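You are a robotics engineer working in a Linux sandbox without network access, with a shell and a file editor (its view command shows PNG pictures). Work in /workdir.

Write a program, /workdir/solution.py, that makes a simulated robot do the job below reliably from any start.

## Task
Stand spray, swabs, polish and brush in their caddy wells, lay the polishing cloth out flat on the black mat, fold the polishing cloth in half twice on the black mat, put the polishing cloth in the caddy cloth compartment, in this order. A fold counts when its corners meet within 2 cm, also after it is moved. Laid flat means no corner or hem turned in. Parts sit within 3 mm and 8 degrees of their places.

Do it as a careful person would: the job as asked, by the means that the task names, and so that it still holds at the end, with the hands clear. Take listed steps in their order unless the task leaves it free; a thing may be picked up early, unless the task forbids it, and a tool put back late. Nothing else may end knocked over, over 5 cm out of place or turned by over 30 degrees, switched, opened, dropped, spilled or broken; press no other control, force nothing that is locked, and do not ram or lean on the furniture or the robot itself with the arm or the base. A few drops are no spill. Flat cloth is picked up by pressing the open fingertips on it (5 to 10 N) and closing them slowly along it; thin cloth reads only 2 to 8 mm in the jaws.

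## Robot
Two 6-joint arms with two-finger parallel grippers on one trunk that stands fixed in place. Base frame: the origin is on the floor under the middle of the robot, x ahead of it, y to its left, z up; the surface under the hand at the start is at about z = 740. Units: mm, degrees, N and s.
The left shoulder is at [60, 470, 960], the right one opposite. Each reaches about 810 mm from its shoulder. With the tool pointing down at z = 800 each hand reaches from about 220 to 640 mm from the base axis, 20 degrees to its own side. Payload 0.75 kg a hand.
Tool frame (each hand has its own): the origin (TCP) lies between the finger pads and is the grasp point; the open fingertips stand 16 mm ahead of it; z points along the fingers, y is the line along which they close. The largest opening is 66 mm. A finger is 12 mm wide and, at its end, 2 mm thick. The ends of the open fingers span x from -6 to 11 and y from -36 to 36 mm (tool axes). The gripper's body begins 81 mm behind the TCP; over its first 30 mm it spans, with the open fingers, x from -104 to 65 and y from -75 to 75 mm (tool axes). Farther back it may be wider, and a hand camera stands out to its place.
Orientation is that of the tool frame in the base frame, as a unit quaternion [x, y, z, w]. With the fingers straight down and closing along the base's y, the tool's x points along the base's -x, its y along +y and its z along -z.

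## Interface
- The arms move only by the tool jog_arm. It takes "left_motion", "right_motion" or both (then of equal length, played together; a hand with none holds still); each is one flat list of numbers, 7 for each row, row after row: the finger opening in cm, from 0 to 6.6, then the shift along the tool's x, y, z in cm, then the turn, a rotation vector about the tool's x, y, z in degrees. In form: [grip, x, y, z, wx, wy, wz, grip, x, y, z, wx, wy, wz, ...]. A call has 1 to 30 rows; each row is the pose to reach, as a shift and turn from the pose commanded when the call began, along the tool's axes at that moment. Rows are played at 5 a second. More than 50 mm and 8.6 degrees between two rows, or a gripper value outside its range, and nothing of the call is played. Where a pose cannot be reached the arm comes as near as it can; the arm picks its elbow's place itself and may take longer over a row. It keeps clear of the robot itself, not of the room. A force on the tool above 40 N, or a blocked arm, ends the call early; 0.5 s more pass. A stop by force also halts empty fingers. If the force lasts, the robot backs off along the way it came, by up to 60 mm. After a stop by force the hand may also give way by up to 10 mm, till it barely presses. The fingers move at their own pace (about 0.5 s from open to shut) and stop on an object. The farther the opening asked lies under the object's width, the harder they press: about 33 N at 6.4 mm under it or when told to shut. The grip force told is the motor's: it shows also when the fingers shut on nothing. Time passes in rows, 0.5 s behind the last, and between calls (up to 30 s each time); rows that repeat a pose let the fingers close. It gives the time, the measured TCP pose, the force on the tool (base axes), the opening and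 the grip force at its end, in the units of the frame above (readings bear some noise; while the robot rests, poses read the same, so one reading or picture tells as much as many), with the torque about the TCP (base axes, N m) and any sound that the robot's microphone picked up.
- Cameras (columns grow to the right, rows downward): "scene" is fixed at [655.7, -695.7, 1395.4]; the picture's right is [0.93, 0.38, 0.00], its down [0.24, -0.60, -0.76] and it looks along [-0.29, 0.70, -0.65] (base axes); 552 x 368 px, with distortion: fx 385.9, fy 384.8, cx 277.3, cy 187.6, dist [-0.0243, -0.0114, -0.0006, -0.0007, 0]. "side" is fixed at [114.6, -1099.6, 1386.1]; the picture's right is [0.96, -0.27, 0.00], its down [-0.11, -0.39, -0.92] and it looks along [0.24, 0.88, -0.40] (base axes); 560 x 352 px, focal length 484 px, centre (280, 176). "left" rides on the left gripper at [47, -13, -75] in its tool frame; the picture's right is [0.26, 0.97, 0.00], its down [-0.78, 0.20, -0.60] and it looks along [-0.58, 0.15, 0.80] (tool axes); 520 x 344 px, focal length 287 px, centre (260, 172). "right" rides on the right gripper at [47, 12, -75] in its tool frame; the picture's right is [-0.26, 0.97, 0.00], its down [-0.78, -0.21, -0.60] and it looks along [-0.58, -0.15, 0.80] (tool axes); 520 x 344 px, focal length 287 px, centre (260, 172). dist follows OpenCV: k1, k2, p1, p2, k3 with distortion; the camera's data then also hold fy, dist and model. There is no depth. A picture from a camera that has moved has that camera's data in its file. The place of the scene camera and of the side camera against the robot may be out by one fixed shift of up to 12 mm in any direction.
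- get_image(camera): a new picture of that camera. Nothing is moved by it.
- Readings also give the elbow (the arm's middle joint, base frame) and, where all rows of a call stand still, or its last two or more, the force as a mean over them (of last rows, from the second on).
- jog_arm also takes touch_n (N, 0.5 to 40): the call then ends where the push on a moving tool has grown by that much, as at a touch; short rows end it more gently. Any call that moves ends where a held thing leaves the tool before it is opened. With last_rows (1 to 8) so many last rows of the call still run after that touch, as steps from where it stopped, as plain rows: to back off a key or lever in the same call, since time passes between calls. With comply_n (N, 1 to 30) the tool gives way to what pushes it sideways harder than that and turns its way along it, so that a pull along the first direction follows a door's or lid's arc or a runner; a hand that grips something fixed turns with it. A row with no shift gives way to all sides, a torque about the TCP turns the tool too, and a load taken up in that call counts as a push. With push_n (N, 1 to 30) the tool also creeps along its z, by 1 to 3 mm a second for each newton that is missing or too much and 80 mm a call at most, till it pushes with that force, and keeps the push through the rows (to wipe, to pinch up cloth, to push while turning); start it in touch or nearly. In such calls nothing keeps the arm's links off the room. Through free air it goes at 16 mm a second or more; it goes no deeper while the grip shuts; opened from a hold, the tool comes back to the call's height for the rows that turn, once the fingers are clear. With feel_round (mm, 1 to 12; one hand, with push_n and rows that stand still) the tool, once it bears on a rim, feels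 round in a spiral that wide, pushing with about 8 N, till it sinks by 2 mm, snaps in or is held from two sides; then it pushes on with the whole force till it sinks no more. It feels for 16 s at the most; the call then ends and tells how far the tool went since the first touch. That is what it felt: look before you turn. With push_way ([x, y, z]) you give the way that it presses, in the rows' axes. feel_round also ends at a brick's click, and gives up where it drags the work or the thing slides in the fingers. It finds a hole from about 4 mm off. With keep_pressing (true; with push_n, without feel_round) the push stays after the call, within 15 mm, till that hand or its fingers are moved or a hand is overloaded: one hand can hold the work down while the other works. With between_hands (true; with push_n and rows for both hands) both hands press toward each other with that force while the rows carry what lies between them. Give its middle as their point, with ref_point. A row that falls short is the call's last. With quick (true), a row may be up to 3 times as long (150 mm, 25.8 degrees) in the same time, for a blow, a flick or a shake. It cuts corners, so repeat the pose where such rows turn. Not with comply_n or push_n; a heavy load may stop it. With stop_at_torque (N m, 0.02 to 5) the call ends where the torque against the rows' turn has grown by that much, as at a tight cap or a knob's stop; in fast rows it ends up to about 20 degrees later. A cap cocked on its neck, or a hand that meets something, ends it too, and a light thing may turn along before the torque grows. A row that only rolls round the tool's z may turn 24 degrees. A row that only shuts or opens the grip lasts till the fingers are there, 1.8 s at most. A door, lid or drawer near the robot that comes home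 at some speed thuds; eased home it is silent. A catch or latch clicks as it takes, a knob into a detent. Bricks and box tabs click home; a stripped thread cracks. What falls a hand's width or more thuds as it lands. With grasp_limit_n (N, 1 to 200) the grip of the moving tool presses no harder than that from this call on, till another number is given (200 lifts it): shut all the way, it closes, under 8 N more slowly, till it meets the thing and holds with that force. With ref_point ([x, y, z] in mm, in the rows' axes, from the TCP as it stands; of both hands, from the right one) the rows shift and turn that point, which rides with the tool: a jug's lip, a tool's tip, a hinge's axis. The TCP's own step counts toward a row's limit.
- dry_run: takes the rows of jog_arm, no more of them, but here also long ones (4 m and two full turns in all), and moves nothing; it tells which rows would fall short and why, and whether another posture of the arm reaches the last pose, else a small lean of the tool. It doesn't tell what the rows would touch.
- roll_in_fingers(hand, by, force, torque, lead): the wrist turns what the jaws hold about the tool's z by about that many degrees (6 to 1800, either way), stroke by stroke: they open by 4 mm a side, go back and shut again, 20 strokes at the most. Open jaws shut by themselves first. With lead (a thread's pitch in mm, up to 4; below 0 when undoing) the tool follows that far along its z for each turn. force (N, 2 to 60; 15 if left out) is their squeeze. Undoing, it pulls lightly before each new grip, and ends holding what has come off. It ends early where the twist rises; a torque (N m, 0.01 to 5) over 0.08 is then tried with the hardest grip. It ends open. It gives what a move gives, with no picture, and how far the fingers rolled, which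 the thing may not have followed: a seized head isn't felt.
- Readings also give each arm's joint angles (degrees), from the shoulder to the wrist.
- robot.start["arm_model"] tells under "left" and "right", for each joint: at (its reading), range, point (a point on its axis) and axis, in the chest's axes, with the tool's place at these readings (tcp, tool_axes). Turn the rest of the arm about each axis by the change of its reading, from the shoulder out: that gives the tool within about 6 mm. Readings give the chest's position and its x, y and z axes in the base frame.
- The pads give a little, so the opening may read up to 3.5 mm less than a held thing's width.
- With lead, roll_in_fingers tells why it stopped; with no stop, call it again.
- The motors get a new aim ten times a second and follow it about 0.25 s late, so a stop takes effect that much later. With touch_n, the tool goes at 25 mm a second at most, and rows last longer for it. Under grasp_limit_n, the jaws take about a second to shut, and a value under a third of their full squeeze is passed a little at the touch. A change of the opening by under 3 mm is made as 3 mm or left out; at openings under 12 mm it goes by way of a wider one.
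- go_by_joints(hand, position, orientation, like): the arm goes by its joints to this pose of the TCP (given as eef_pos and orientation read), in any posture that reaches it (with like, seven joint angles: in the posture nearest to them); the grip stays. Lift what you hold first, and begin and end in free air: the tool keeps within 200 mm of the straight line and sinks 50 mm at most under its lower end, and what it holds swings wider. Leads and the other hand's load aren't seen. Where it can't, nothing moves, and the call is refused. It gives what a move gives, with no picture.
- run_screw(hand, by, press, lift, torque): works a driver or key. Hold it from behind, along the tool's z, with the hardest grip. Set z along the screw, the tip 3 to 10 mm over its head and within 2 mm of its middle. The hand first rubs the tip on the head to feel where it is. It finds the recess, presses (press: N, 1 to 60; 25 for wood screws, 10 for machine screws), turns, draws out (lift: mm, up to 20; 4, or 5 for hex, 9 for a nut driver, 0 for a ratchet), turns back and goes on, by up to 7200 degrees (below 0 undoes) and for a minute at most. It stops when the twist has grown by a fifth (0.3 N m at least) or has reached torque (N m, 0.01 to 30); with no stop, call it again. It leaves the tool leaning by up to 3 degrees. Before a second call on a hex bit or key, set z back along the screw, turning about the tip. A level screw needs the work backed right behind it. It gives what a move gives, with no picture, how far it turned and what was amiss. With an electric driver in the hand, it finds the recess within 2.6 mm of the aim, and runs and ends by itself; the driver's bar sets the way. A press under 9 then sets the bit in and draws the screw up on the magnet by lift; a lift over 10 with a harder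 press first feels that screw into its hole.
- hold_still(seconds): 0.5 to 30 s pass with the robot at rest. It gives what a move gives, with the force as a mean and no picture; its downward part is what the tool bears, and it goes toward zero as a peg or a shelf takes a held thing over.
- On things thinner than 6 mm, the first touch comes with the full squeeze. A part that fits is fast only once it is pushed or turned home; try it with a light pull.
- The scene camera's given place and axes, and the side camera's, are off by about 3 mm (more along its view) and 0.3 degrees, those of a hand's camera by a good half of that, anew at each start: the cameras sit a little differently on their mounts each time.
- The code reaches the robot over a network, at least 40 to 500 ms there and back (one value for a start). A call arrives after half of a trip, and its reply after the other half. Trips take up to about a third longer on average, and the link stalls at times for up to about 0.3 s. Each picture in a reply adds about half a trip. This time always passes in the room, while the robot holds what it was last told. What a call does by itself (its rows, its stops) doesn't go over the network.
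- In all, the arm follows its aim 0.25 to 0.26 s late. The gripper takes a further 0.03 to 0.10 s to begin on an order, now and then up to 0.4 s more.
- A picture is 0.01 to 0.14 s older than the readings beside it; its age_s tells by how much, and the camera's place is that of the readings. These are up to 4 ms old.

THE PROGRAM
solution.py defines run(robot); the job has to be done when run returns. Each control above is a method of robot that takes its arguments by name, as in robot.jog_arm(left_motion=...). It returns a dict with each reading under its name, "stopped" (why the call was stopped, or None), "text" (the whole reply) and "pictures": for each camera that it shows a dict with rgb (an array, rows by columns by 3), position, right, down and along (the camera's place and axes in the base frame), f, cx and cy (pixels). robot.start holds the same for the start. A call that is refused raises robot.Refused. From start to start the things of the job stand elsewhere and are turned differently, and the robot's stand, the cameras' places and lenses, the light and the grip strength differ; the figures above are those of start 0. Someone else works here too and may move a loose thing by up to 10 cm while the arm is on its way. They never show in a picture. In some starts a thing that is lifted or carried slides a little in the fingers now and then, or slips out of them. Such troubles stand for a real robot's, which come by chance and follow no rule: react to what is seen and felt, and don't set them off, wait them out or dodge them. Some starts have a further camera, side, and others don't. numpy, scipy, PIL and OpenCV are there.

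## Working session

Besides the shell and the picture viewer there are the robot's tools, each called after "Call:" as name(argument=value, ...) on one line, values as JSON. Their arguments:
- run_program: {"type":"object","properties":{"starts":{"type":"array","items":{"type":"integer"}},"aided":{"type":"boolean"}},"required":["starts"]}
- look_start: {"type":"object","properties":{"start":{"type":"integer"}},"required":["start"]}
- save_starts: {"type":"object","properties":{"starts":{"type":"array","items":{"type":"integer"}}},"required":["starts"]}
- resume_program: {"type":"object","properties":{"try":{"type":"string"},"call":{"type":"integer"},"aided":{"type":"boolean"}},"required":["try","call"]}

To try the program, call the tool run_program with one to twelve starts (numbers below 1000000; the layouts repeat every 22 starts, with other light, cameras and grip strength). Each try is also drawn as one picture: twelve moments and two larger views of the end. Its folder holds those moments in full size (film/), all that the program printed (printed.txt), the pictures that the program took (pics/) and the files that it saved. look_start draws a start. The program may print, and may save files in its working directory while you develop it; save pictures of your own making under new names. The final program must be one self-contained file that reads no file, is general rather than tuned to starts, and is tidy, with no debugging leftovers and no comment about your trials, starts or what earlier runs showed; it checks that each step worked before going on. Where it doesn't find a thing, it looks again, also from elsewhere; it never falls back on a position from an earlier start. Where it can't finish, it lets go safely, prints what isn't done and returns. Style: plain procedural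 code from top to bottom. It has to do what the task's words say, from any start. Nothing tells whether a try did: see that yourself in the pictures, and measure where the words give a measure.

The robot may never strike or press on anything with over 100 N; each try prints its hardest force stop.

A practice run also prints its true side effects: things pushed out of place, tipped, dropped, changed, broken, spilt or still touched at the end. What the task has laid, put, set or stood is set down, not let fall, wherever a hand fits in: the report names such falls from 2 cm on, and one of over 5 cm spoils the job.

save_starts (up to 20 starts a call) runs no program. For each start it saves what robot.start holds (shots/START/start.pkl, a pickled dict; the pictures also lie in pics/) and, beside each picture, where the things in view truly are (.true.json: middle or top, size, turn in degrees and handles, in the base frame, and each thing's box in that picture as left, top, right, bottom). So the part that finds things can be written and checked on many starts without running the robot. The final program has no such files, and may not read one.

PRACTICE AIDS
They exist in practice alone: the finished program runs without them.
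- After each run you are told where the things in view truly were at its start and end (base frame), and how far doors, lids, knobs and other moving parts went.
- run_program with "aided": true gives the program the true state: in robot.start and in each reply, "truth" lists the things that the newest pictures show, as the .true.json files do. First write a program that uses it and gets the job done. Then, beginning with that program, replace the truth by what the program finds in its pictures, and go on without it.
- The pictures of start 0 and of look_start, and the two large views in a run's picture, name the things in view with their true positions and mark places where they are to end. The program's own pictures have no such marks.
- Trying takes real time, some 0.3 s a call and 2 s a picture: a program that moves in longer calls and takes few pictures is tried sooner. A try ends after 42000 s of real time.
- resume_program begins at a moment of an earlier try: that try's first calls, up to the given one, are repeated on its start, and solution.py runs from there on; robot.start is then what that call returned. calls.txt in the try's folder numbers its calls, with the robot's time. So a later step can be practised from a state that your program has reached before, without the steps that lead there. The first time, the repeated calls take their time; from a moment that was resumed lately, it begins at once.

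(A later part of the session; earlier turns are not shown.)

View /workdir/view/scene0.png

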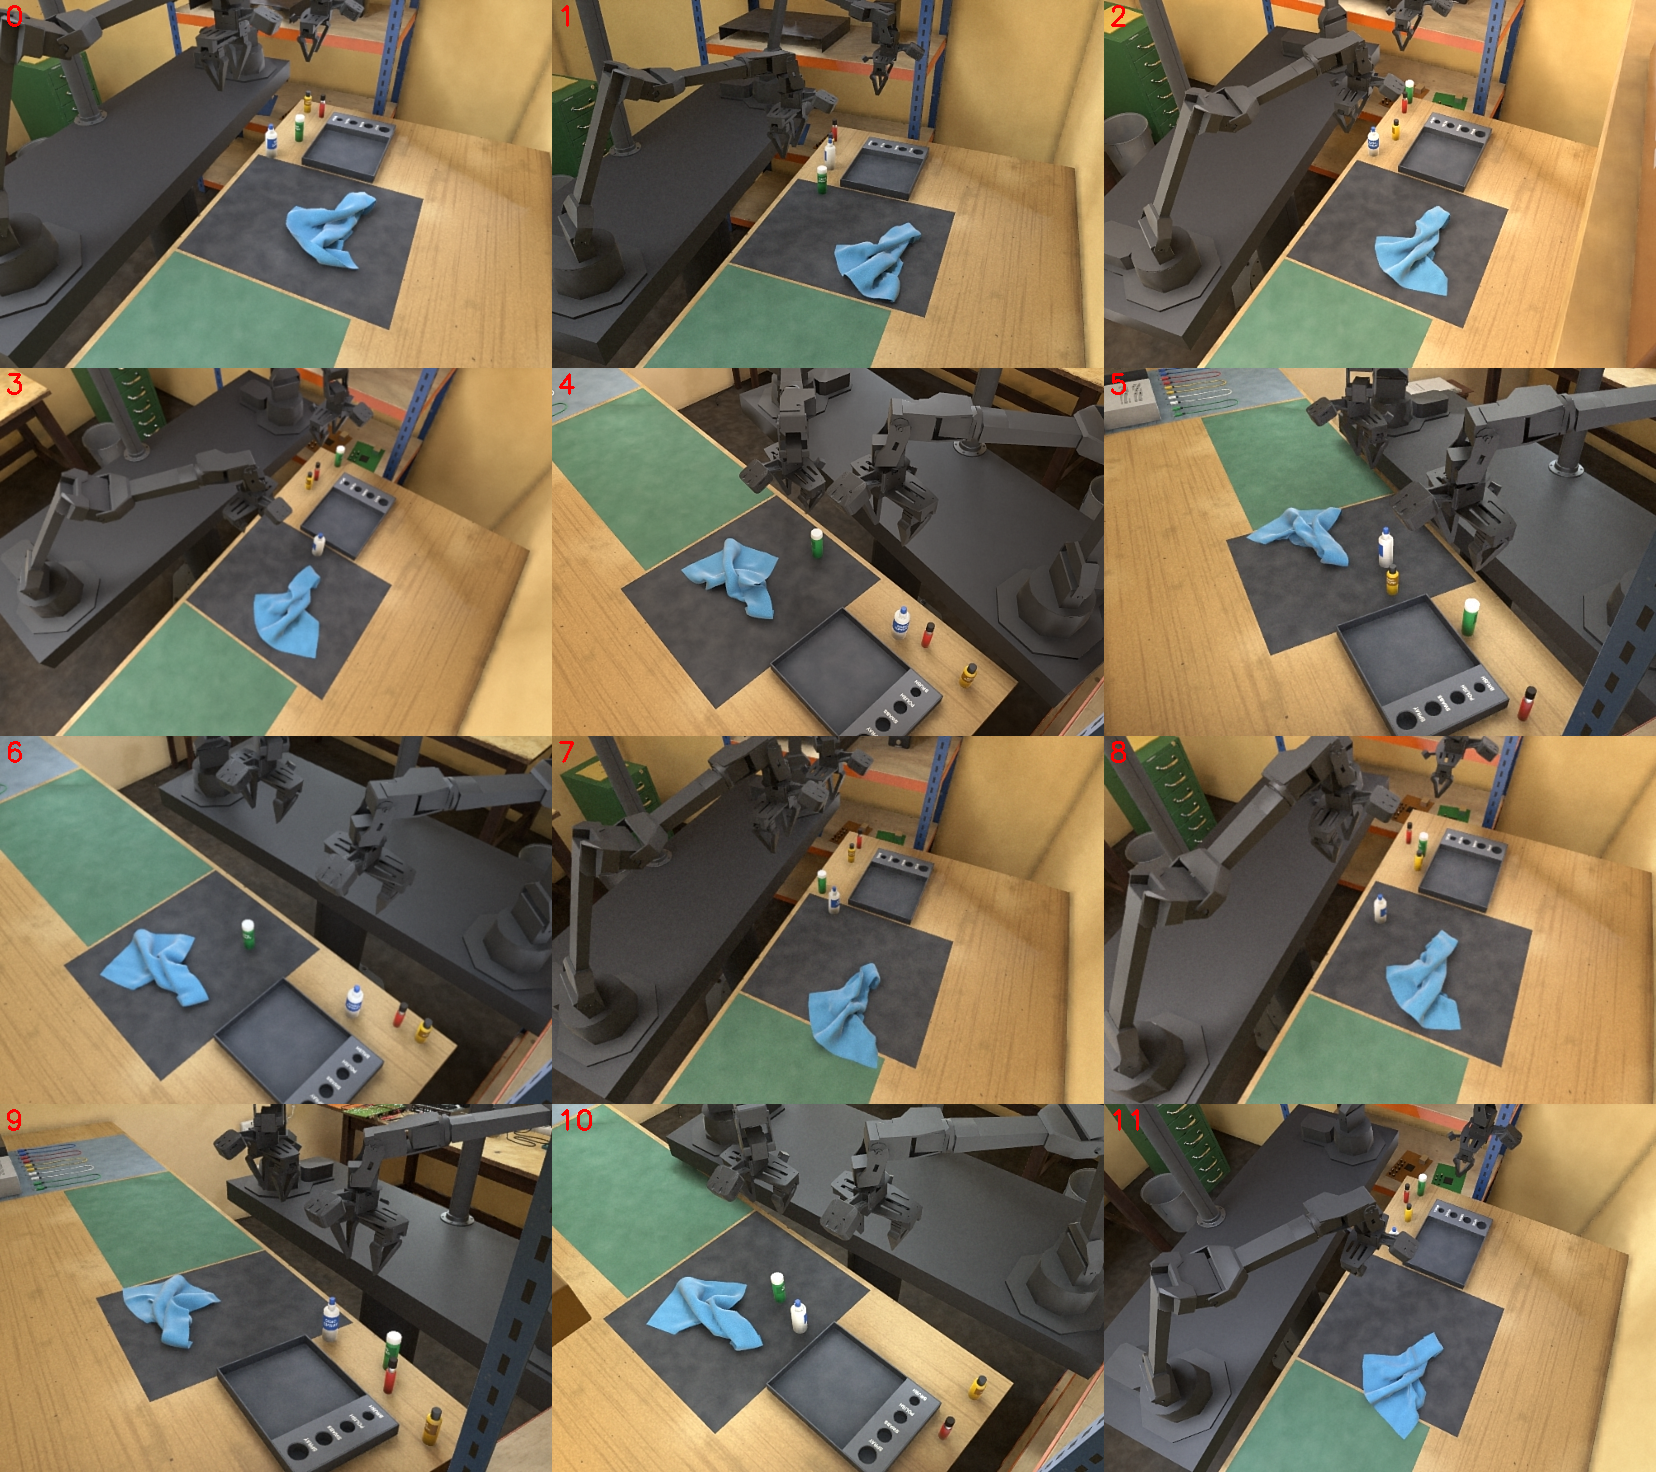

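View /workdir/view/scene1.png

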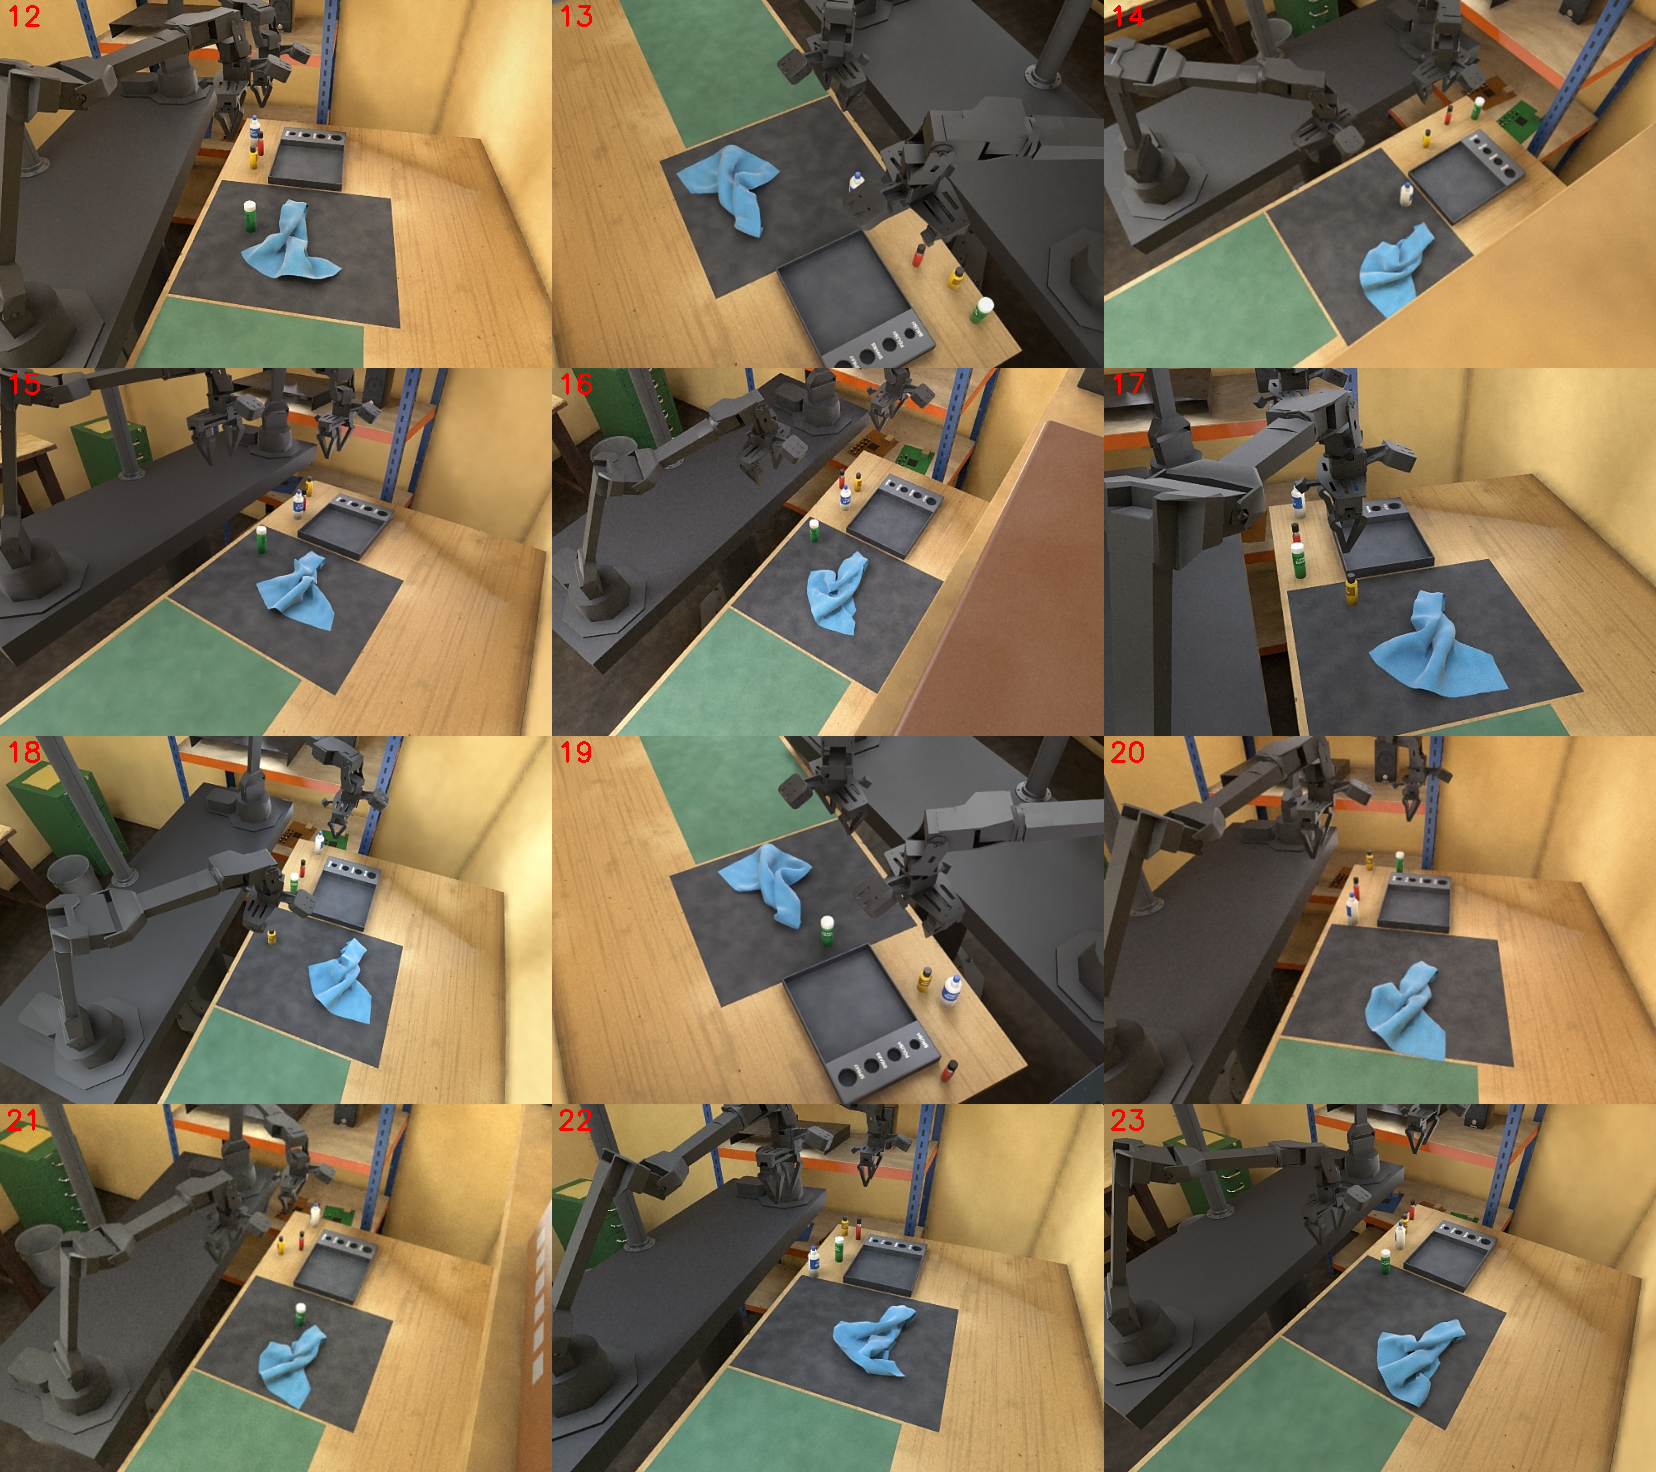

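View /workdir/view/left0.png

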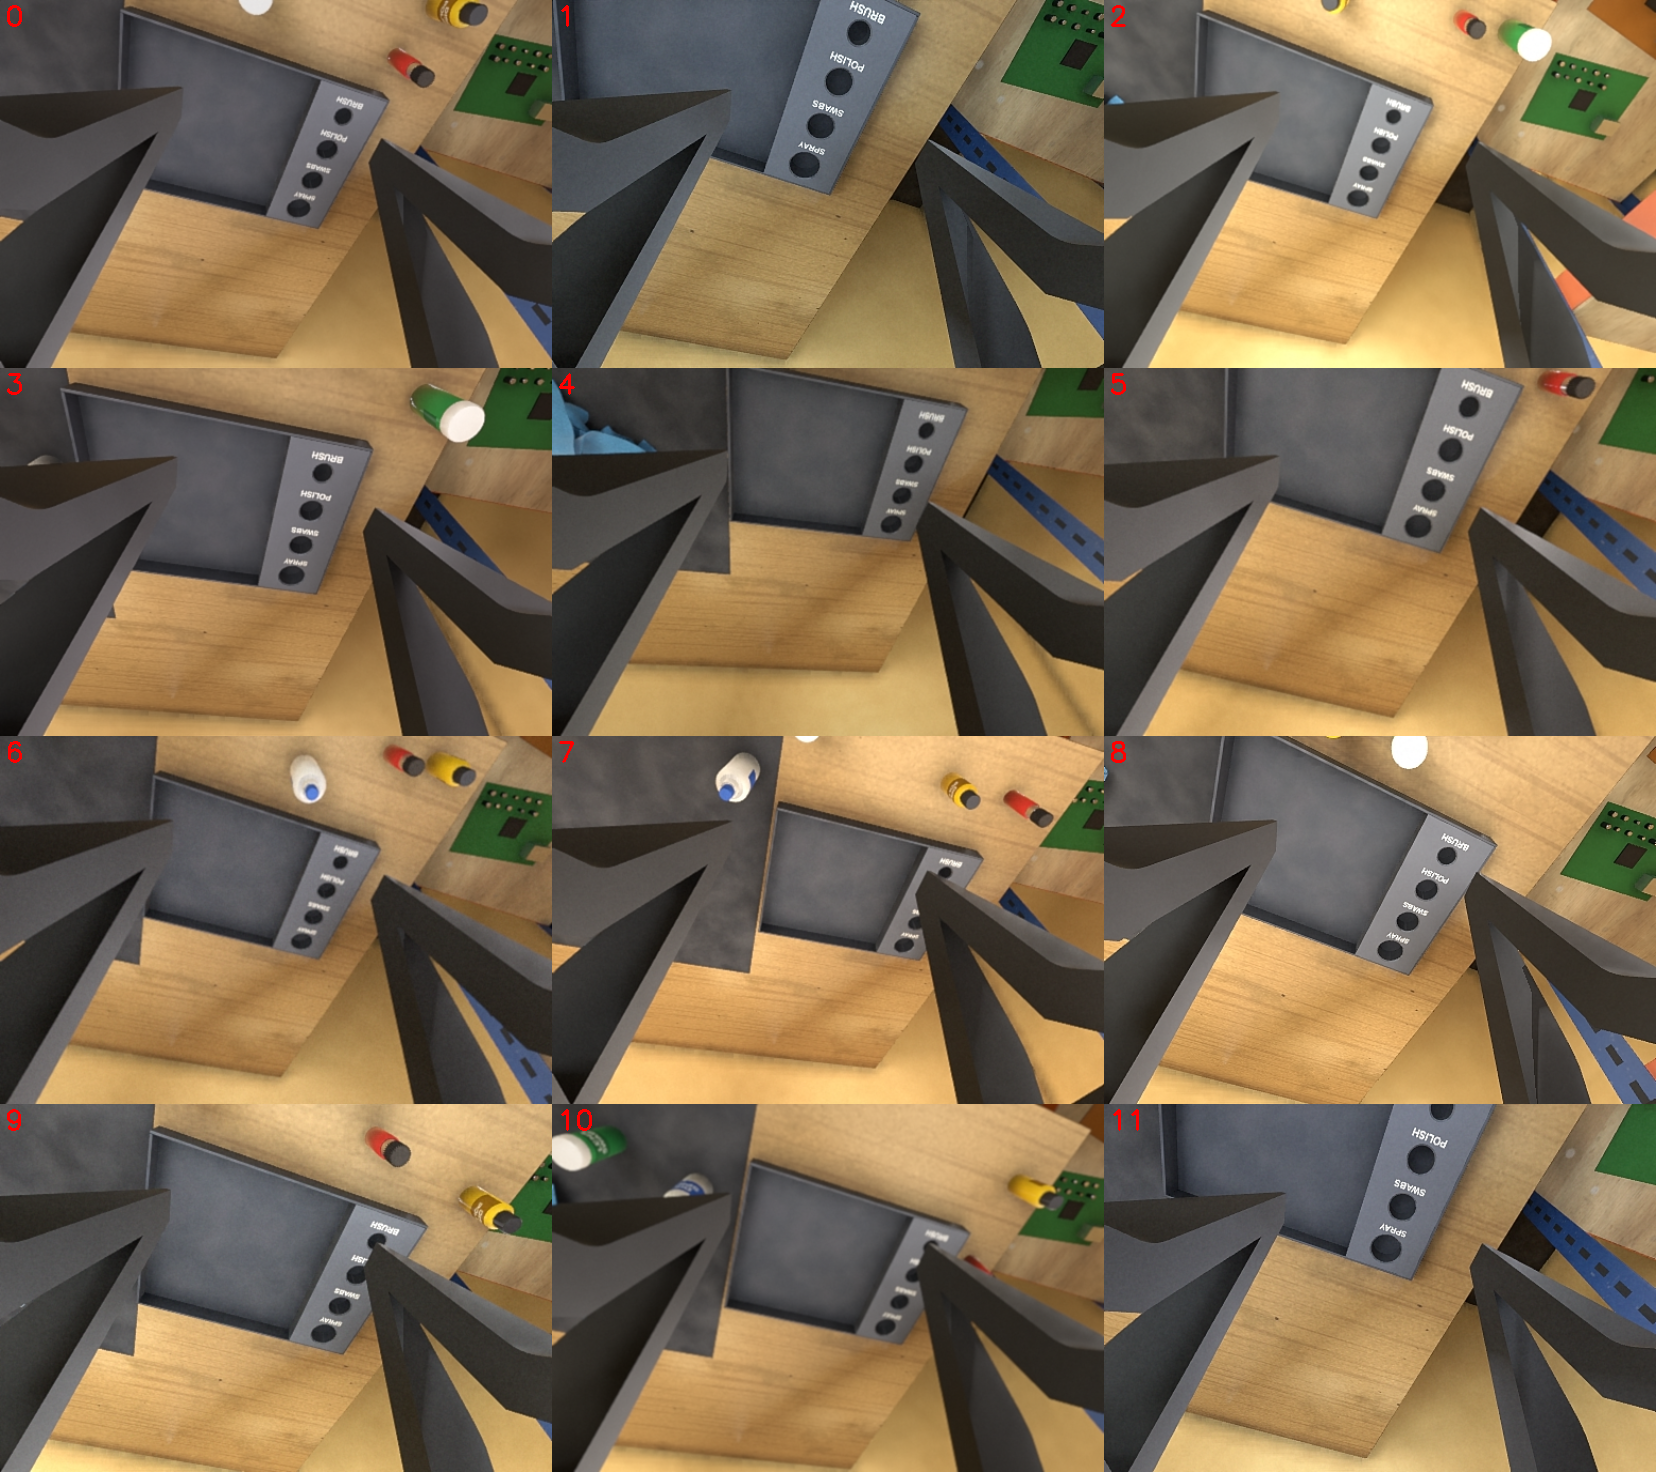

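View /workdir/view/right0.png

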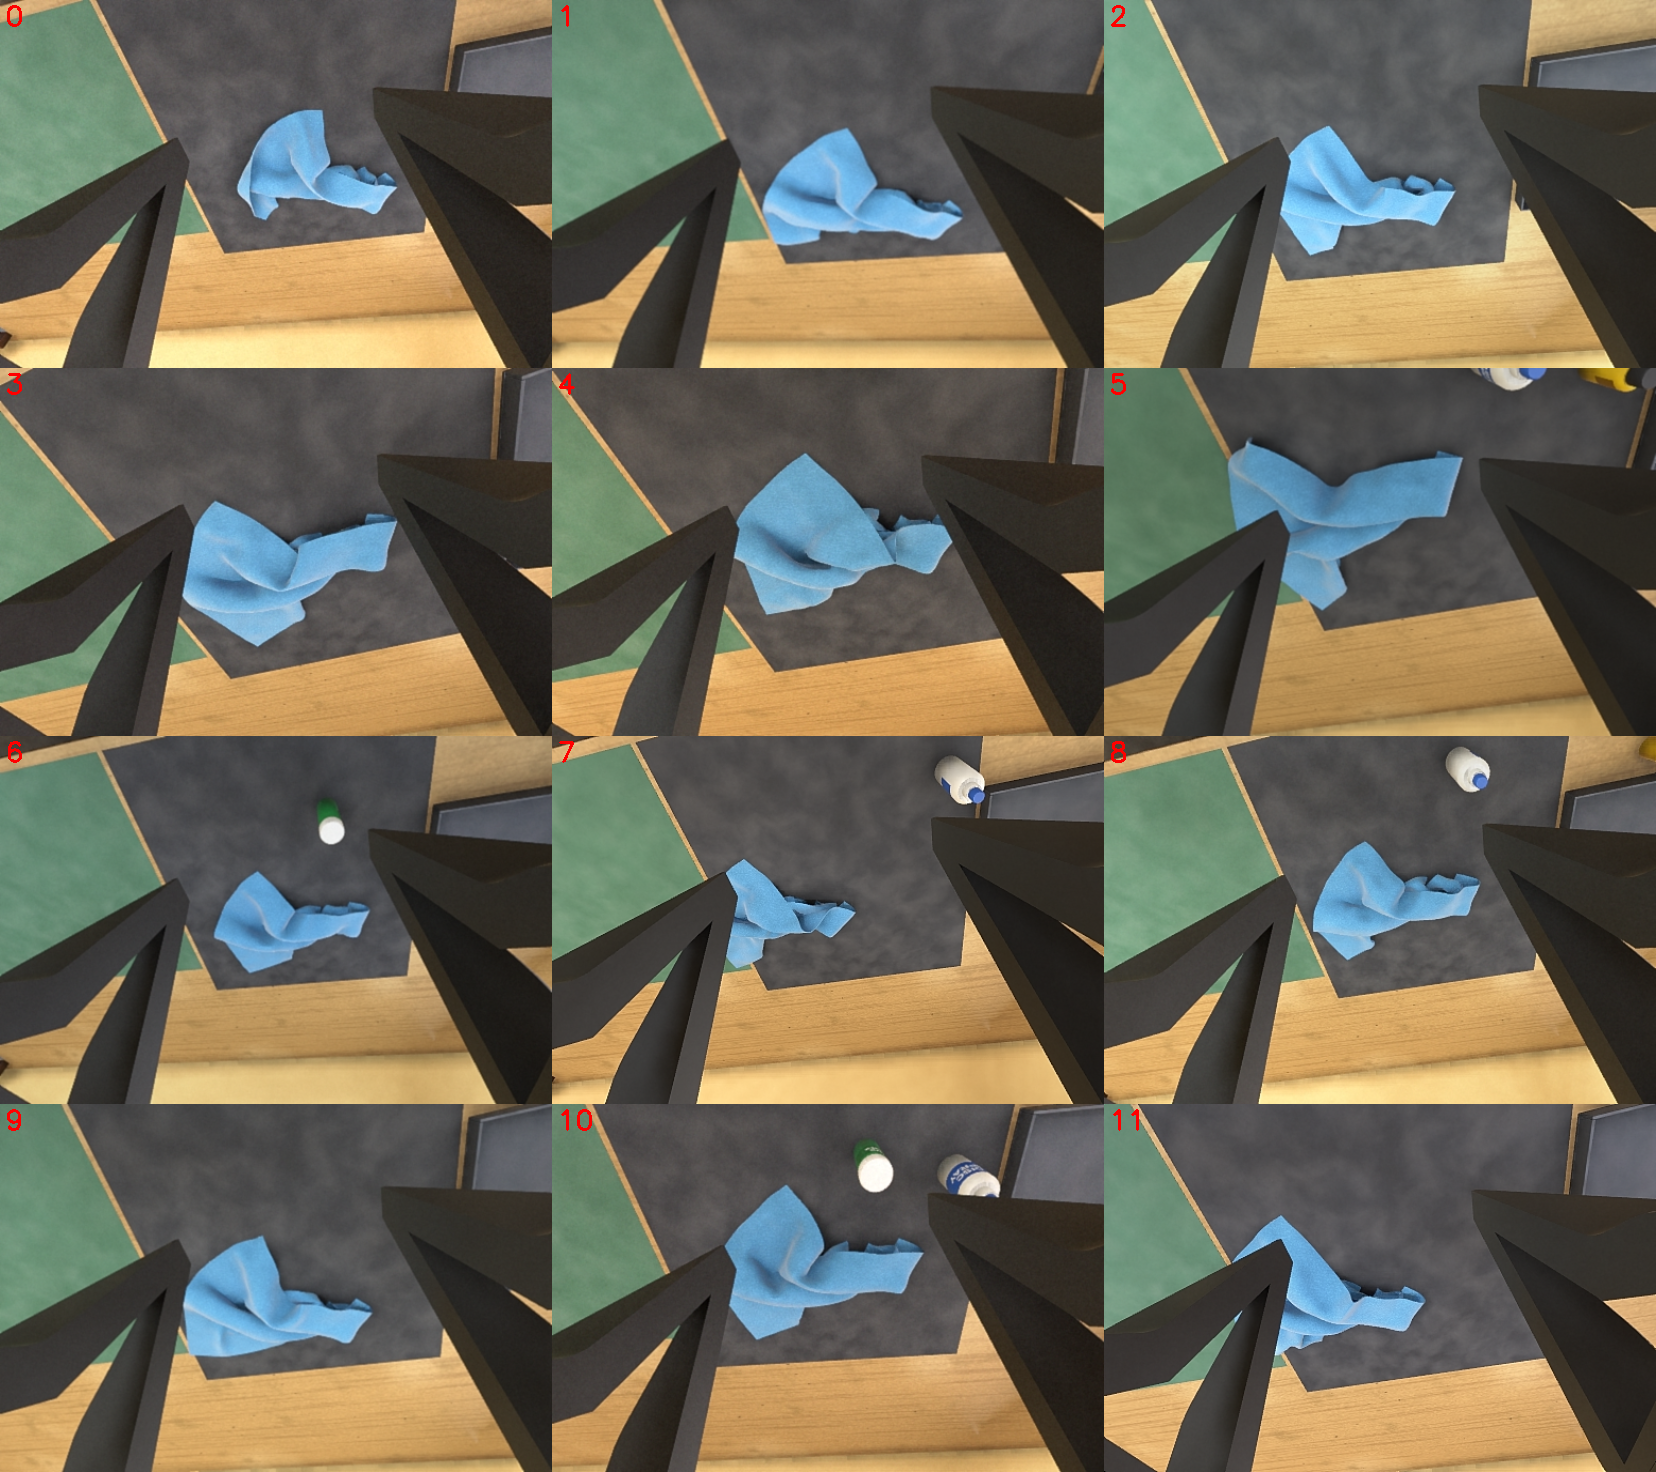

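```bash
cd /workdir; grep -E "^[0-9]" view/list.txt | cut -c1-110 | tail -16; cat shots/4/pics/000_scene.true.json; cat shots/4/pics/000_left.true.json
```

```text
24 ['scene', 'right', 'left', 'side'] [ 671.1 -724.8 1422.1] (368, 552, 3) 373.1 (344, 520, 3) 287.2 [-0.0, -0
25 ['scene', 'right', 'left', 'side'] [ 746.5 -734.9 1832.3] (368, 552, 3) 488.6 (344, 520, 3) 287.2 [0.1, 0.2
26 ['scene', 'right', 'left', 'side'] [ 640.7 -414.3 1643.6] (368, 552, 3) 327.3 (344, 520, 3) 287.2 [-0.0, 0.
27 ['scene', 'right', 'left', 'side'] [ 598.7 -575.4 1958.8] (368, 552, 3) 488.6 (344, 520, 3) 287.2 [-0.2, 0.
28 ['scene', 'right', 'left', 'side'] [ 609.1 -537.4 1635.4] (368, 552, 3) 329.9 (344, 520, 3) 287.2 [0.0, -0.
29 ['scene', 'right', 'left', 'side'] [ 892.   733.6 1387.6] (368, 552, 3) 488.6 (344, 520, 3) 287.2 [0.0, -0.
30 ['scene', 'right', 'left', 'side'] [-227.3  381.7 1488.7] (368, 552, 3) 488.6 (344, 520, 3) 287.2 [-0.0, 0.
31 ['scene', 'right', 'left', 'side'] [ 415.9 -735.1 1419.9] (368, 552, 3) 424.2 (344, 520, 3) 287.2 [-0.2, -0
32 ['scene', 'right', 'left', 'side'] [ 623.9 -909.2 2290.4] (368, 552, 3) 488.6 (344, 520, 3) 287.2 [0.1, 0.1
33 ['scene', 'right', 'left', 'side'] [ 559.6 -609.4 1542.6] (368, 552, 3) 359.2 (344, 520, 3) 287.2 [0.0, 0.0
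34 ['scene', 'right', 'left', 'side'] [ 844.9  602.8 1445.9] (368, 552, 3) 486.9 (344, 520, 3) 287.2 [-0.1, -0
35 ['scene', 'right', 'left', 'side'] [-290.6  423.1 1505. ] (368, 552, 3) 488.6 (344, 520, 3) 287.2 [0.2, 0.0
36 ['scene', 'right', 'left', 'side'] [ 746.8 -628.8 1478. ] (368, 552, 3) 376.0 (344, 520, 3) 287.2 [0.2, 0.0
37 ['scene', 'right', 'left', 'side'] [ 785.6  735.4 1421.9] (368, 552, 3) 488.6 (344, 520, 3) 287.2 [0.1, -0.
38 ['scene', 'right', 'left', 'side'] [ 361.6  676.6 1576.5] (368, 552, 3) 452.5 (344, 520, 3) 287.2 [0.1, 0.1
39 ['scene', 'right', 'left', 'side'] [ 870.1  613.8 1515.4] (368, 552, 3) 468.5 (344, 520, 3) 287.2 [0.1, 0.2
{"time_s": 0.0, "things": [{"name": "spray bottle", "centre": [294.0, 294.0, 791.0], "size": [32.0, 32.0, 102.0], "yaw": 152.0, "tilt": 0, "foot_top_z": [740.0, 842.0], "box": [339, 238, 358, 272]}, {"name": "swab tube", "centre": [308.0, 6.0, 781.0], "size": [27.0, 27.0, 82.0], "yaw": 15.0, "tilt": 0, "foot_top_z": [740.0, 822.0], "box": [259, 160, 271, 190]}, {"name": "polish bottle", "centre": [260.0, 459.0, 777.0], "size": [24.0, 24.0, 74.0], "yaw": 154.0, "tilt": 0, "foot_top_z": [740.0, 814.0], "box": [407, 295, 425, 321]}, {"name": "lens brush", "centre": [265.0, 347.0, 780.0], "size": [18.0, 18.0, 80.0], "yaw": -115.0, "tilt": 0, "foot_top_z": [740.0, 820.0], "box": [369, 253, 383, 280]}, {"name": "polishing cloth", "centre": [503.0, -26.0, 754.0], "corners": [[393.0, -39.0, 743.0], [473.0, -146.0, 769.0], [603.0, -148.0, 741.0], [496.0, 104.0, 753.0]], "top_z": 793.0, "own_corners": [[482.0, 83.0, 741.0], [496.0, -14.0, 742.0], [603.0, -148.0, 741.0], [393.0, -39.0, 743.0]], "lies_open": 0.34, "box": [129, 170, 227, 251]}, {"name": "black mat", "top": [486.0, -12.0, 740.0], "size": [396.0, 470.0], "yaw": -83.0},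 {"name": "caddy cloth compartment", "top": [449.0, 292.0, 744.0], "size": [198.0, 198.0], "yaw": -83.0}, {"name": "disc care caddy", "centre": [444.0, 331.0, 753.0], "size": [284.0, 204.0, 26.0], "yaw": -83.0, "tilt": 0, "foot_top_z": [740.0, 766.0], "box": [218, 239, 391, 378]}]}{"time_s": 0.0, "things": [{"name": "spray bottle", "centre": [294.0, 294.0, 791.0], "size": [32.0, 32.0, 102.0], "yaw": 152.0, "tilt": 0, "foot_top_z": [740.0, 842.0]}, {"name": "swab tube", "centre": [308.0, 6.0, 781.0], "size": [27.0, 27.0, 82.0], "yaw": 15.0, "tilt": 0, "foot_top_z": [740.0, 822.0]}, {"name": "polish bottle", "centre": [260.0, 459.0, 777.0], "size": [24.0, 24.0, 74.0], "yaw": 154.0, "tilt": 0, "foot_top_z": [740.0, 814.0]}, {"name": "lens brush", "centre": [265.0, 347.0, 780.0], "size": [18.0, 18.0, 80.0], "yaw": -115.0, "tilt": 0, "foot_top_z": [740.0, 820.0]}, {"name": "polishing cloth", "centre": [503.0, -26.0, 754.0], "corners": [[393.0, -39.0, 743.0], [473.0, -146.0, 769.0], [603.0, -148.0, 741.0], [496.0, 104.0, 753.0]], "top_z": 793.0, "own_corners": [[482.0, 83.0, 741.0], [496.0, -14.0, 742.0], [603.0, -148.0, 741.0], [393.0, -39.0, 743.0]], "lies_open": 0.34, "box": [0, 10, 99, 81]}, {"name": "black mat", "top": [486.0, -12.0, 740.0], "size": [396.0, 470.0], "yaw": -83.0}, {"name": "caddy cloth compartment", "top": [449.0, 292.0, 744.0], "size": [198.0, 198.0], "yaw": -83.0}, {"name": "disc care caddy", "centre": [444.0, 331.0, 753.0], "size": [284.0, 204.0, 26.0], "yaw": -83.0, "tilt": 0, "foot_top_z": [740.0, 766.0], "box": [164, 0, 393, 162]}]}
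```

```bash
mkdir -p /workdir/dev && cd /workdir && cat > dev/exp_base.py <<'EOF'
import numpy as np, pickle, time
from scipy.spatial.transform import Rotation as Rot
LOG=[]
class S: pass
def rec(tag,r):
    LOG.append((tag,{k:v for k,v in r.items()},{h:(S.cmd[h][0].copy(),S.cmd[h][1].copy()) for h in S.cmd}))
    if 'left_eef_pos' in r: S.last=r
    if 'truth' in r: S.truth=r['truth']
    return r
def pose(h):
    return np.array(S.last[h+'_eef_pos'],float),Rot.from_quat(S.last[h+'_orientation']).as_matrix()
def init(robot):
    S.robot=robot; S.last=robot.start
    S.cmd={h:pose(h) for h in('left','right')}
    S.grip={h:S.last[h+'_grip_width'] if S.last[h+'_grip_width']>60 else 0 for h in S.cmd}
    rec('start',robot.start)
def save():
    pickle.dump(LOG,open('log.pkl','wb'))
DOWN=np.diag([-1.,1,-1])
def ori(yaw=0,lean=0,leandir=None):
    R=Rot.from_euler('z',yaw,degrees=True).as_matrix()@DOWN
    d=np.radians(yaw if leandir is None else leandir)
    return Rot.from_rotvec(np.radians(lean)*np.array([np.sin(d),-np.cos(d),0])).as_matrix()@R
def play(paths,**kw):
    n=max(len(p) for p in paths.values())
    for s in range(0,n,30):
        a={}
        for h,P in paths.items():
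            P=P+[P[-1]]*(n-len(P)); p0,R0=S.cmd[h]; rows=[]
            for p,R,g in P[s:s+30]:
                rows+=[min(g,66)/10,*(R0.T@(p-p0)/10),*Rot.from_matrix(R0.T@R).as_rotvec(degrees=True)]
            a[h+'_motion']=[float(x) for x in rows]
        t=time.time()
        r=S.robot.jog_arm(**a,**kw)
        for h,P in paths.items():
            p,R,g=P[min(s+29,len(P)-1)]; S.cmd[h]=(np.array(p,float),R); S.grip[h]=g
        rec('jog',r)
        if r['stopped']:
            print('STOP',r['stopped'])
            for h in paths: S.cmd[h]=pose(h)
            break
    return r
def line(h,p,R=None,g=None,v=150,start=None):
    p0,R0=start or S.cmd[h]; p=np.array(p,float); R=R0 if R is None else R; g=S.grip[h] if g is None else g
    rv=Rot.from_matrix(R0.T@R).as_rotvec()
    n=int(max(1,np.ceil(np.linalg.norm(p-p0)/(v/5)),np.ceil(np.degrees(np.linalg.norm(rv))/8)))
    return [(p0+(p-p0)*k/n,R0@Rot.from_rotvec(rv*k/n).as_matrix(),g) for k in range(1,n+1)]
def move(h,p,R=None,g=None,v=150,**kw):
    r=play({h:line(h,p,R,g,v)},**kw); rep(h); return r
def rep(h):
    p,R=pose(h); pc,Rc=S.cmd[h]
    print(h,'t',S.last['time_s'],'pos',p,'err',np.round(p-pc,1),'rot',np.round(Rot.from_matrix(R@Rc.T).as_rotvec(degrees=True),1),'F',S.last[h+'_wrist_force'],'grip',S.last[h+'_grip_width'],S.last[h+'_finger_force'])
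def pic(c):
    return rec('pic_'+c,S.robot.get_image(camera=c))
def thing(n):
    T=S.truth['things'] if isinstance(S.truth,dict) else S.truth
    for t in T:
        if t['name']==n: return t
EOF
cat > dev/e1.py <<'EOF'
def run(robot):
    t0=time.time()
    init(robot)
    print(robot.start.keys(), robot.start['truth'])
    r=move('left',[430,370,900],ori(0)); print(r.keys()); print(r['text']); print(time.time()-t0)
    r=pic('left'); print(r.keys(), r['text']); print(time.time()-t0)
    for p,R in [([480,370,850],ori(0)),([540,370,830],ori(0)),([500,360,860],ori(90)),([500,360,860],ori(-60)),([450,300,950],ori(0,-25)),([300,380,900],ori(0)),([280,240,900],ori(0)),([260,140,900],ori(0)),([300,380,1000],ori(0))]:
        move('left',p,R); pic('left')
    print(time.time()-t0)
    for p,R in [([450,-100,950],ori(0,-10)),([450,-100,850],ori(30,0)),([480,-100,850],ori(60,10))]:
        move('right',p,R); pic('right')
    print(robot.dry_run(right_motion=[6.6,-50,0,0,0,0,0]))
    print(robot.hold_still(seconds=2)['text'])
    pic('scene')
    print(time.time()-t0)
    save()
EOF
cat dev/exp_base.py dev/e1.py > solution.py
```

```text
(no output)
```

Call:
run_program(starts=[0], aided=true)

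```text
start 0: the program ran to its end; ended at 38 s after 29 calls; force stops 0; side effects: none; picture: runs/003_start0/film.png
truly, at the start (base frame, mm): spray bottle middle [293.0, 143.0, 791.0], turned 93.0 degrees; swab tube middle [340.0, 249.0, 781.0], turned -36.0 degrees; polish bottle middle [308.0, 427.0, 777.0], turned 44.0 degrees; lens brush middle [363.0, 410.0, 780.0], turned -122.0 degrees; polishing cloth middle [544.0, -66.0, 756.0], its own corners [[564.0, 45.0, 741.0], [556.0, -48.0, 741.0], [621.0, -171.0, 745.0], [433.0, -35.0, 741.0]], 31% lying open; black mat top [479.0, -76.0, 740.0], turned -93.0 degrees; caddy cloth compartment top [495.0, 229.0, 744.0], turned -93.0 degrees; disc care caddy middle [497.0, 269.0, 753.0], turned -93.0 degrees
truly, at the end (base frame, mm): spray bottle middle [293.0, 143.0, 791.0], turned 93.0 degrees; swab tube middle [340.0, 249.0, 781.0], turned -36.0 degrees; polish bottle middle [308.0, 427.0, 777.0], turned 44.0 degrees; lens brush middle [363.0, 410.0, 780.0], turned -122.0 degrees; polishing cloth middle [544.0, -66.0, 756.0], its own corners [[564.0, 45.0, 741.0], [556.0, -48.0, 741.0], [621.0, -171.0, 745.0], [433.0, -35.0, 741.0]], 31% lying open; black mat top [479.0, -76.0, 740.0], turned -93.0 degrees; caddy cloth compartment top [495.0, 229.0, 744.0], turned -93.0 degrees; disc care caddy middle [497.0, 269.0, 753.0], turned -93.0 degrees
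2.2 -11.3] rot [-0.4  1.3 -0.1] F [11.2, 10.8, -2.8] grip 65.9 0.1
{'stopped': None, 'text': 'right hand would fall short: row 1 (row 1: joint 2 at its end (1 is at the shoulder); short by 427.0 mm and 0.0 degrees; no clear posture reaches the last pose from here)', 'right hand would fall short': 'row 1 (row 1: joint 2 at its end (1 is at the shoulder); short by 427.0 mm and 0.0 degrees; no clear posture reaches the last pose from here)', 'truth': [{'name': 'spray bottle', 'centre': [293.0, 143.0, 791.0], 'size': [32.0, 32.0, 102.0], 'yaw': 93.0, 'tilt': 0, 'foot_top_z': [740.0, 842.0]}, {'name': 'swab tube', 'centre': [340.0, 249.0, 781.0], 'size': [27.0, 27.0, 82.0], 'yaw': -36.0, 'tilt': 0, 'foot_top_z': [740.0, 822.0]}, {'name': 'polish bottle', 'centre': [308.0, 427.0, 777.0], 'size': [24.0, 24.0, 74.0], 'yaw': 44.0, 'tilt': 0, 'foot_top_z': [740.0, 814.0]}, {'name': 'lens brush', 'centre': [363.0, 410.0, 780.0], 'size': [18.0, 18.0, 80.0], 'yaw': -122.0, 'tilt': 0, 'foot_top_z': [740.0, 820.0]}, {'name': 'polishing cloth', 'centre': [544.0, -66.0, 756.0], 'corners': [[427.0, -58.0, 741.0], [523.0, -189.0, 763.0], [621.0, -171.0, 745.0], [584.0, 60.0, 755.0]], 'top_z': 789.0, 'own_corners': [[564.0, 45.0, 741.0], [556.0, -48.0, 741.0], [621.0, -171.0, 745.0], [433.0, -35.0, 741.0]], 'lies_open': 0.31}, {'name': 'black mat', 'top': [479.0, -76.0, 740.0], 'size': [396.0, 470.0], 'yaw': -93.0}, {'name': 'caddy cloth compartment', 'top': [495.0, 229.0, 744.0], 'size': [198.0, 198.0], 'yaw': -93.0}, {'name': 'disc care caddy', 'centre': [497.0, 269.0, 753.0], 'size': [284.0, 204.0, 26.0], 'yaw': -93.0, 'tilt': 0, 'foot_top_z': [740.0, 766.0]}], 'pictures': {}}
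time_s: 37.8
left_eef_pos: [299.5, 379.1, 997.1]
left_orientation: [-0.001, 1.0, -0.001, -0.003]
left_wrist_force: [2.7, -2.5, -2.0]
left_mean force: [2.49, -2.34, -2.23]
left_ft_torque: [0.04, -0.1, 0.09]
left_grip_width: 65.9
left_finger_force: 0.0
left_joint angles: [20.6, -17.8, 0.0, 120.7, 0.2, 77.4, 20.6]
left_elbow: [26.8, 482.1, 1264.1]
right_eef_pos: [476.8, -97.6, 838.4]
right_orientation: [-0.498, 0.863, 0.046, 0.066]
right_wrist_force: [10.3, 9.7, -2.0]
right_mean force: [11.24, 10.03, -2.99]
right_ft_torque: [-0.04, 0.08, -0.07]
right_grip_width: 65.9
right_finger_force: 0.0
right_joint angles: [40.4, 42.9, 0.0, 67.3, 4.3, 61.5, -21.3]
right_elbow: [248.9, -309.0, 1139.0]
chest position: [0.1, -0.2, 960.0]
chest axes: [[1.0, 0.0, 0.0], [0.0, 1.0, 0.0], [0.0, 0.0, 1.0]]
49.38473105430603
```

```bash
cd /workdir; ls -R runs/003_start0 | head -60; cut -c1-300 runs/003_start0/printed.txt | head -90; head -8 runs/003_start0/calls.txt | cut -c1-200
```

```text
runs/003_start0:
calls.txt
film
film.png
log.pkl
pics
printed.txt
solution.py

runs/003_start0/film:
00_0s.png
01_6s.png
02_6s.png
03_15s.png
04_20s.png
05_20s.png
06_27s.png
07_27s.png
08_34s.png
09_38s.png
10_38s.png
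11_38s.png

runs/003_start0/pics:
000_left.json
000_left.png
000_right.json
000_right.png
000_scene.json
000_scene.png
000_side.json
000_side.png
002_left.json
002_left.png
004_left.json
004_left.png
007_left.json
007_left.png
009_left.json
009_left.png
012_left.json
012_left.png
014_left.json
014_left.png
017_left.json
017_left.png
019_left.json
019_left.png
021_left.json
021_left.png
024_left.json
024_left.png
026_right.json
026_right.png
028_right.json
028_right.png
031_right.json
031_right.png
034_scene.json
034_scene.png
dict_keys(['stopped', 'text', 'time_s', 'left_eef_pos', 'left_orientation', 'left_wrist_force', 'left_ft_torque', 'left_grip_width', 'left_finger_force', 'left_joint angles', 'left_elbow', 'right_eef_pos', 'right_orientation', 'right_wrist_force', 'right_ft_torque', 'right_grip_width', 'right_finger
left t 1.9 pos [432.1 365.9 905.7] err [ 2.1 -4.1  5.7] rot [-0.3 -0.5  0.2] F [0.6, -1.1, 3.1] grip 65.9 0.1
dict_keys(['stopped', 'text', 'time_s', 'left_eef_pos', 'left_orientation', 'left_wrist_force', 'left_ft_torque', 'left_grip_width', 'left_finger_force', 'left_joint angles', 'left_elbow', 'right_eef_pos', 'right_orientation', 'right_wrist_force', 'right_ft_torque', 'right_grip_width', 'right_finger
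time_s: 1.9
left_eef_pos: [432.1, 365.9, 905.7]
left_orientation: [-0.002, 1.0, -0.003, 0.004]
left_wrist_force: [0.6, -1.1, 3.1]
left_ft_torque: [0.02, 0.06, 0.12]
left_grip_width: 65.9
left_finger_force: 0.1
left_joint angles: [15.5, 11.4, 0.0, 105.8, 0.3, 62.3, 15.5]
left_elbow: [173.1, 439.1, 1242.0]
right_eef_pos: [282.8, -53.2, 1061.5]
right_orientation: [-0.004, 1.0, -0.01, -0.006]
right_wrist_force: [0.4, -0.4, 0.8]
right_ft_torque: [-0.05, -0.07, -0.06]
right_grip_width: 65.9
right_finger_force: 0.0
right_joint angles: [61.8, 25.4, 0.0, 54.0, 0.1, 101.9, 61.3]
right_elbow: [146.0, -309.0, 1205.8]
left joints allow a turn about the tool's z of: [190.0, -160.0]
chest position: [0.1, -0.2, 960.0]
chest axes: [[1.0, 0.0, 0.0], [0.0, 1.0, 0.0], [0.0, 0.0, 1.0]]
2.1185500621795654
dict_keys(['stopped', 'text', 'taken', 'truth', 'pictures']) taken
2.8790323734283447
left t 3.7 pos [475.2 366.8 851.2] err [-4.8 -3.2  1.2] rot [-0.1  0.5  0.1] F [-9.5, 0.9, 0.6] grip 65.9 0.2
left t 5.6 pos [536.2 366.4 830.2] err [-3.8 -3.6  0.2] rot [-0.1  0.5  0.1] F [-10.6, 0.9, 1.1] grip 65.9 0.1
left t 9.2 pos [501.7 360.2 853. ] err [ 1.7  0.2 -7. ] rot [-0.2  0.8 -0.2] F [11.2, -2.5, -1.9] grip 65.9 0.0
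left t 14.5 pos [499.1 360.6 853.9] err [-0.9  0.6 -6.1] rot [-0.   1.1  0.8] F [3.9, -1.1, -2.4] grip 65.9 0.0
left t 17.6 pos [450.5 303.2 949.4] err [ 0.5  3.2 -0.6] rot [-0.  -0.  -0.2] F [-12.2, 5.4, -2.3] grip 65.9 0.1
left t 20.1 pos [303.2 379.3 901.5] err [ 3.2 -0.7  1.5] rot [-0.5  0.1  0.2] F [6.5, -0.8, -0.4] grip 65.9 0.1
left t 22.3 pos [279.6 244.2 900.2] err [-0.4  4.2  0.2] rot [ 0.  -0.1 -0. ] F [-5.2, 5.4, -1.0] grip 65.9 0.0
left t 24.3 pos [260.9 145.  899.6] err [ 0.9  5.  -0.4] rot [ 0.3 -0.2 -0.1] F [-4.5, 7.5, -0.2] grip 65.9 0.0
left t 27.4 pos [299.8 379.1 997.1] err [-0.2 -0.9 -2.9] rot [-0.1  0.3  0.2] F [2.8, -1.8, -2.3] grip 65.9 0.0
35.213905572891235
right t 30.0 pos [449.7 -99.9 951.1] err [-0.3  0.1  1.1] rot [ 0.3  0.2 -0.3] F [-13.7, -11.5, -3.4] grip 65.9 0.1
right t 32.1 pos [449.8 -99.9 841.8] err [-0.2  0.1 -8.2] rot [-0.4  1.3 -0.8] F [10.9, 9.7, -2.0] grip 65.9 0.2
right t 34.2 pos [476.5 -97.8 838.7] err [ -3.5   2.2 -11.3] rot [-0.4  1.3 -0.1] F [11.2, 10.8, -2.8] grip 65.9 0.1
{'stopped': None, 'text': 'right hand would fall short: row 1 (row 1: joint 2 at its end (1 is at the shoulder); short by 427.0 mm and 0.0 degrees; no clear posture reaches the last pose from here)', 'right hand would fall short': 'row 1 (row 1: joint 2 at its end (1 is at the shoulder); short by 42
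time_s: 37.8
left_eef_pos: [299.5, 379.1, 997.1]
left_orientation: [-0.001, 1.0, -0.001, -0.003]
left_wrist_force: [2.7, -2.5, -2.0]
left_mean force: [2.49, -2.34, -2.23]
left_ft_torque: [0.04, -0.1, 0.09]
left_grip_width: 65.9
left_finger_force: 0.0
left_joint angles: [20.6, -17.8, 0.0, 120.7, 0.2, 77.4, 20.6]
left_elbow: [26.8, 482.1, 1264.1]
right_eef_pos: [476.8, -97.6, 838.4]
right_orientation: [-0.498, 0.863, 0.046, 0.066]
right_wrist_force: [10.3, 9.7, -2.0]
right_mean force: [11.24, 10.03, -2.99]
right_ft_torque: [-0.04, 0.08, -0.07]
right_grip_width: 65.9
right_finger_force: 0.0
right_joint angles: [40.4, 42.9, 0.0, 67.3, 4.3, 61.5, -21.3]
right_elbow: [248.9, -309.0, 1139.0]
chest position: [0.1, -0.2, 960.0]
chest axes: [[1.0, 0.0, 0.0], [0.0, 1.0, 0.0], [0.0, 0.0, 1.0]]
49.38473105430603
1 1.9 s jog_arm
2 2.2 s get_image
3 3.7 s jog_arm
4 4.0 s get_image
5 5.6 s jog_arm
6 5.9 s get_image
7 9.2 s jog_arm
8 9.6 s get_image
```

```bash
cd /workdir; cat > dev/mont.py <<'EOF'
import sys,cv2,numpy as np,glob
def mont(ims,cols,out,size=None):
    size=size or (ims[0].shape[1],ims[0].shape[0])
    ims=[cv2.resize(i,size,interpolation=cv2.INTER_AREA if i.shape[1]>size[0] else cv2.INTER_CUBIC) for i in ims]
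    while len(ims)%cols: ims.append(np.zeros_like(ims[0]))
    cv2.imwrite(out,np.vstack([np.hstack(ims[r:r+cols]) for r in range(0,len(ims),cols)]))
if __name__=='__main__':
    out=sys.argv[1]; cols=int(sys.argv[2]); w=int(sys.argv[3]); ims=[]
    for f in sys.argv[4:]:
        im=cv2.imread(f); im=cv2.resize(im,(w,w*2//3),interpolation=cv2.INTER_CUBIC if w>im.shape[1] else cv2.INTER_AREA)
        cv2.putText(im,f.split('/')[-1][:-4],(3,14),0,0.5,(0,0,255),1); ims.append(im)
    mont(ims,cols,out)
EOF
python3 dev/mont.py view/m.png 3 520 $(ls runs/003_start0/pics/*.png | tail -14 | head -12)
```

```text
(no output)
```

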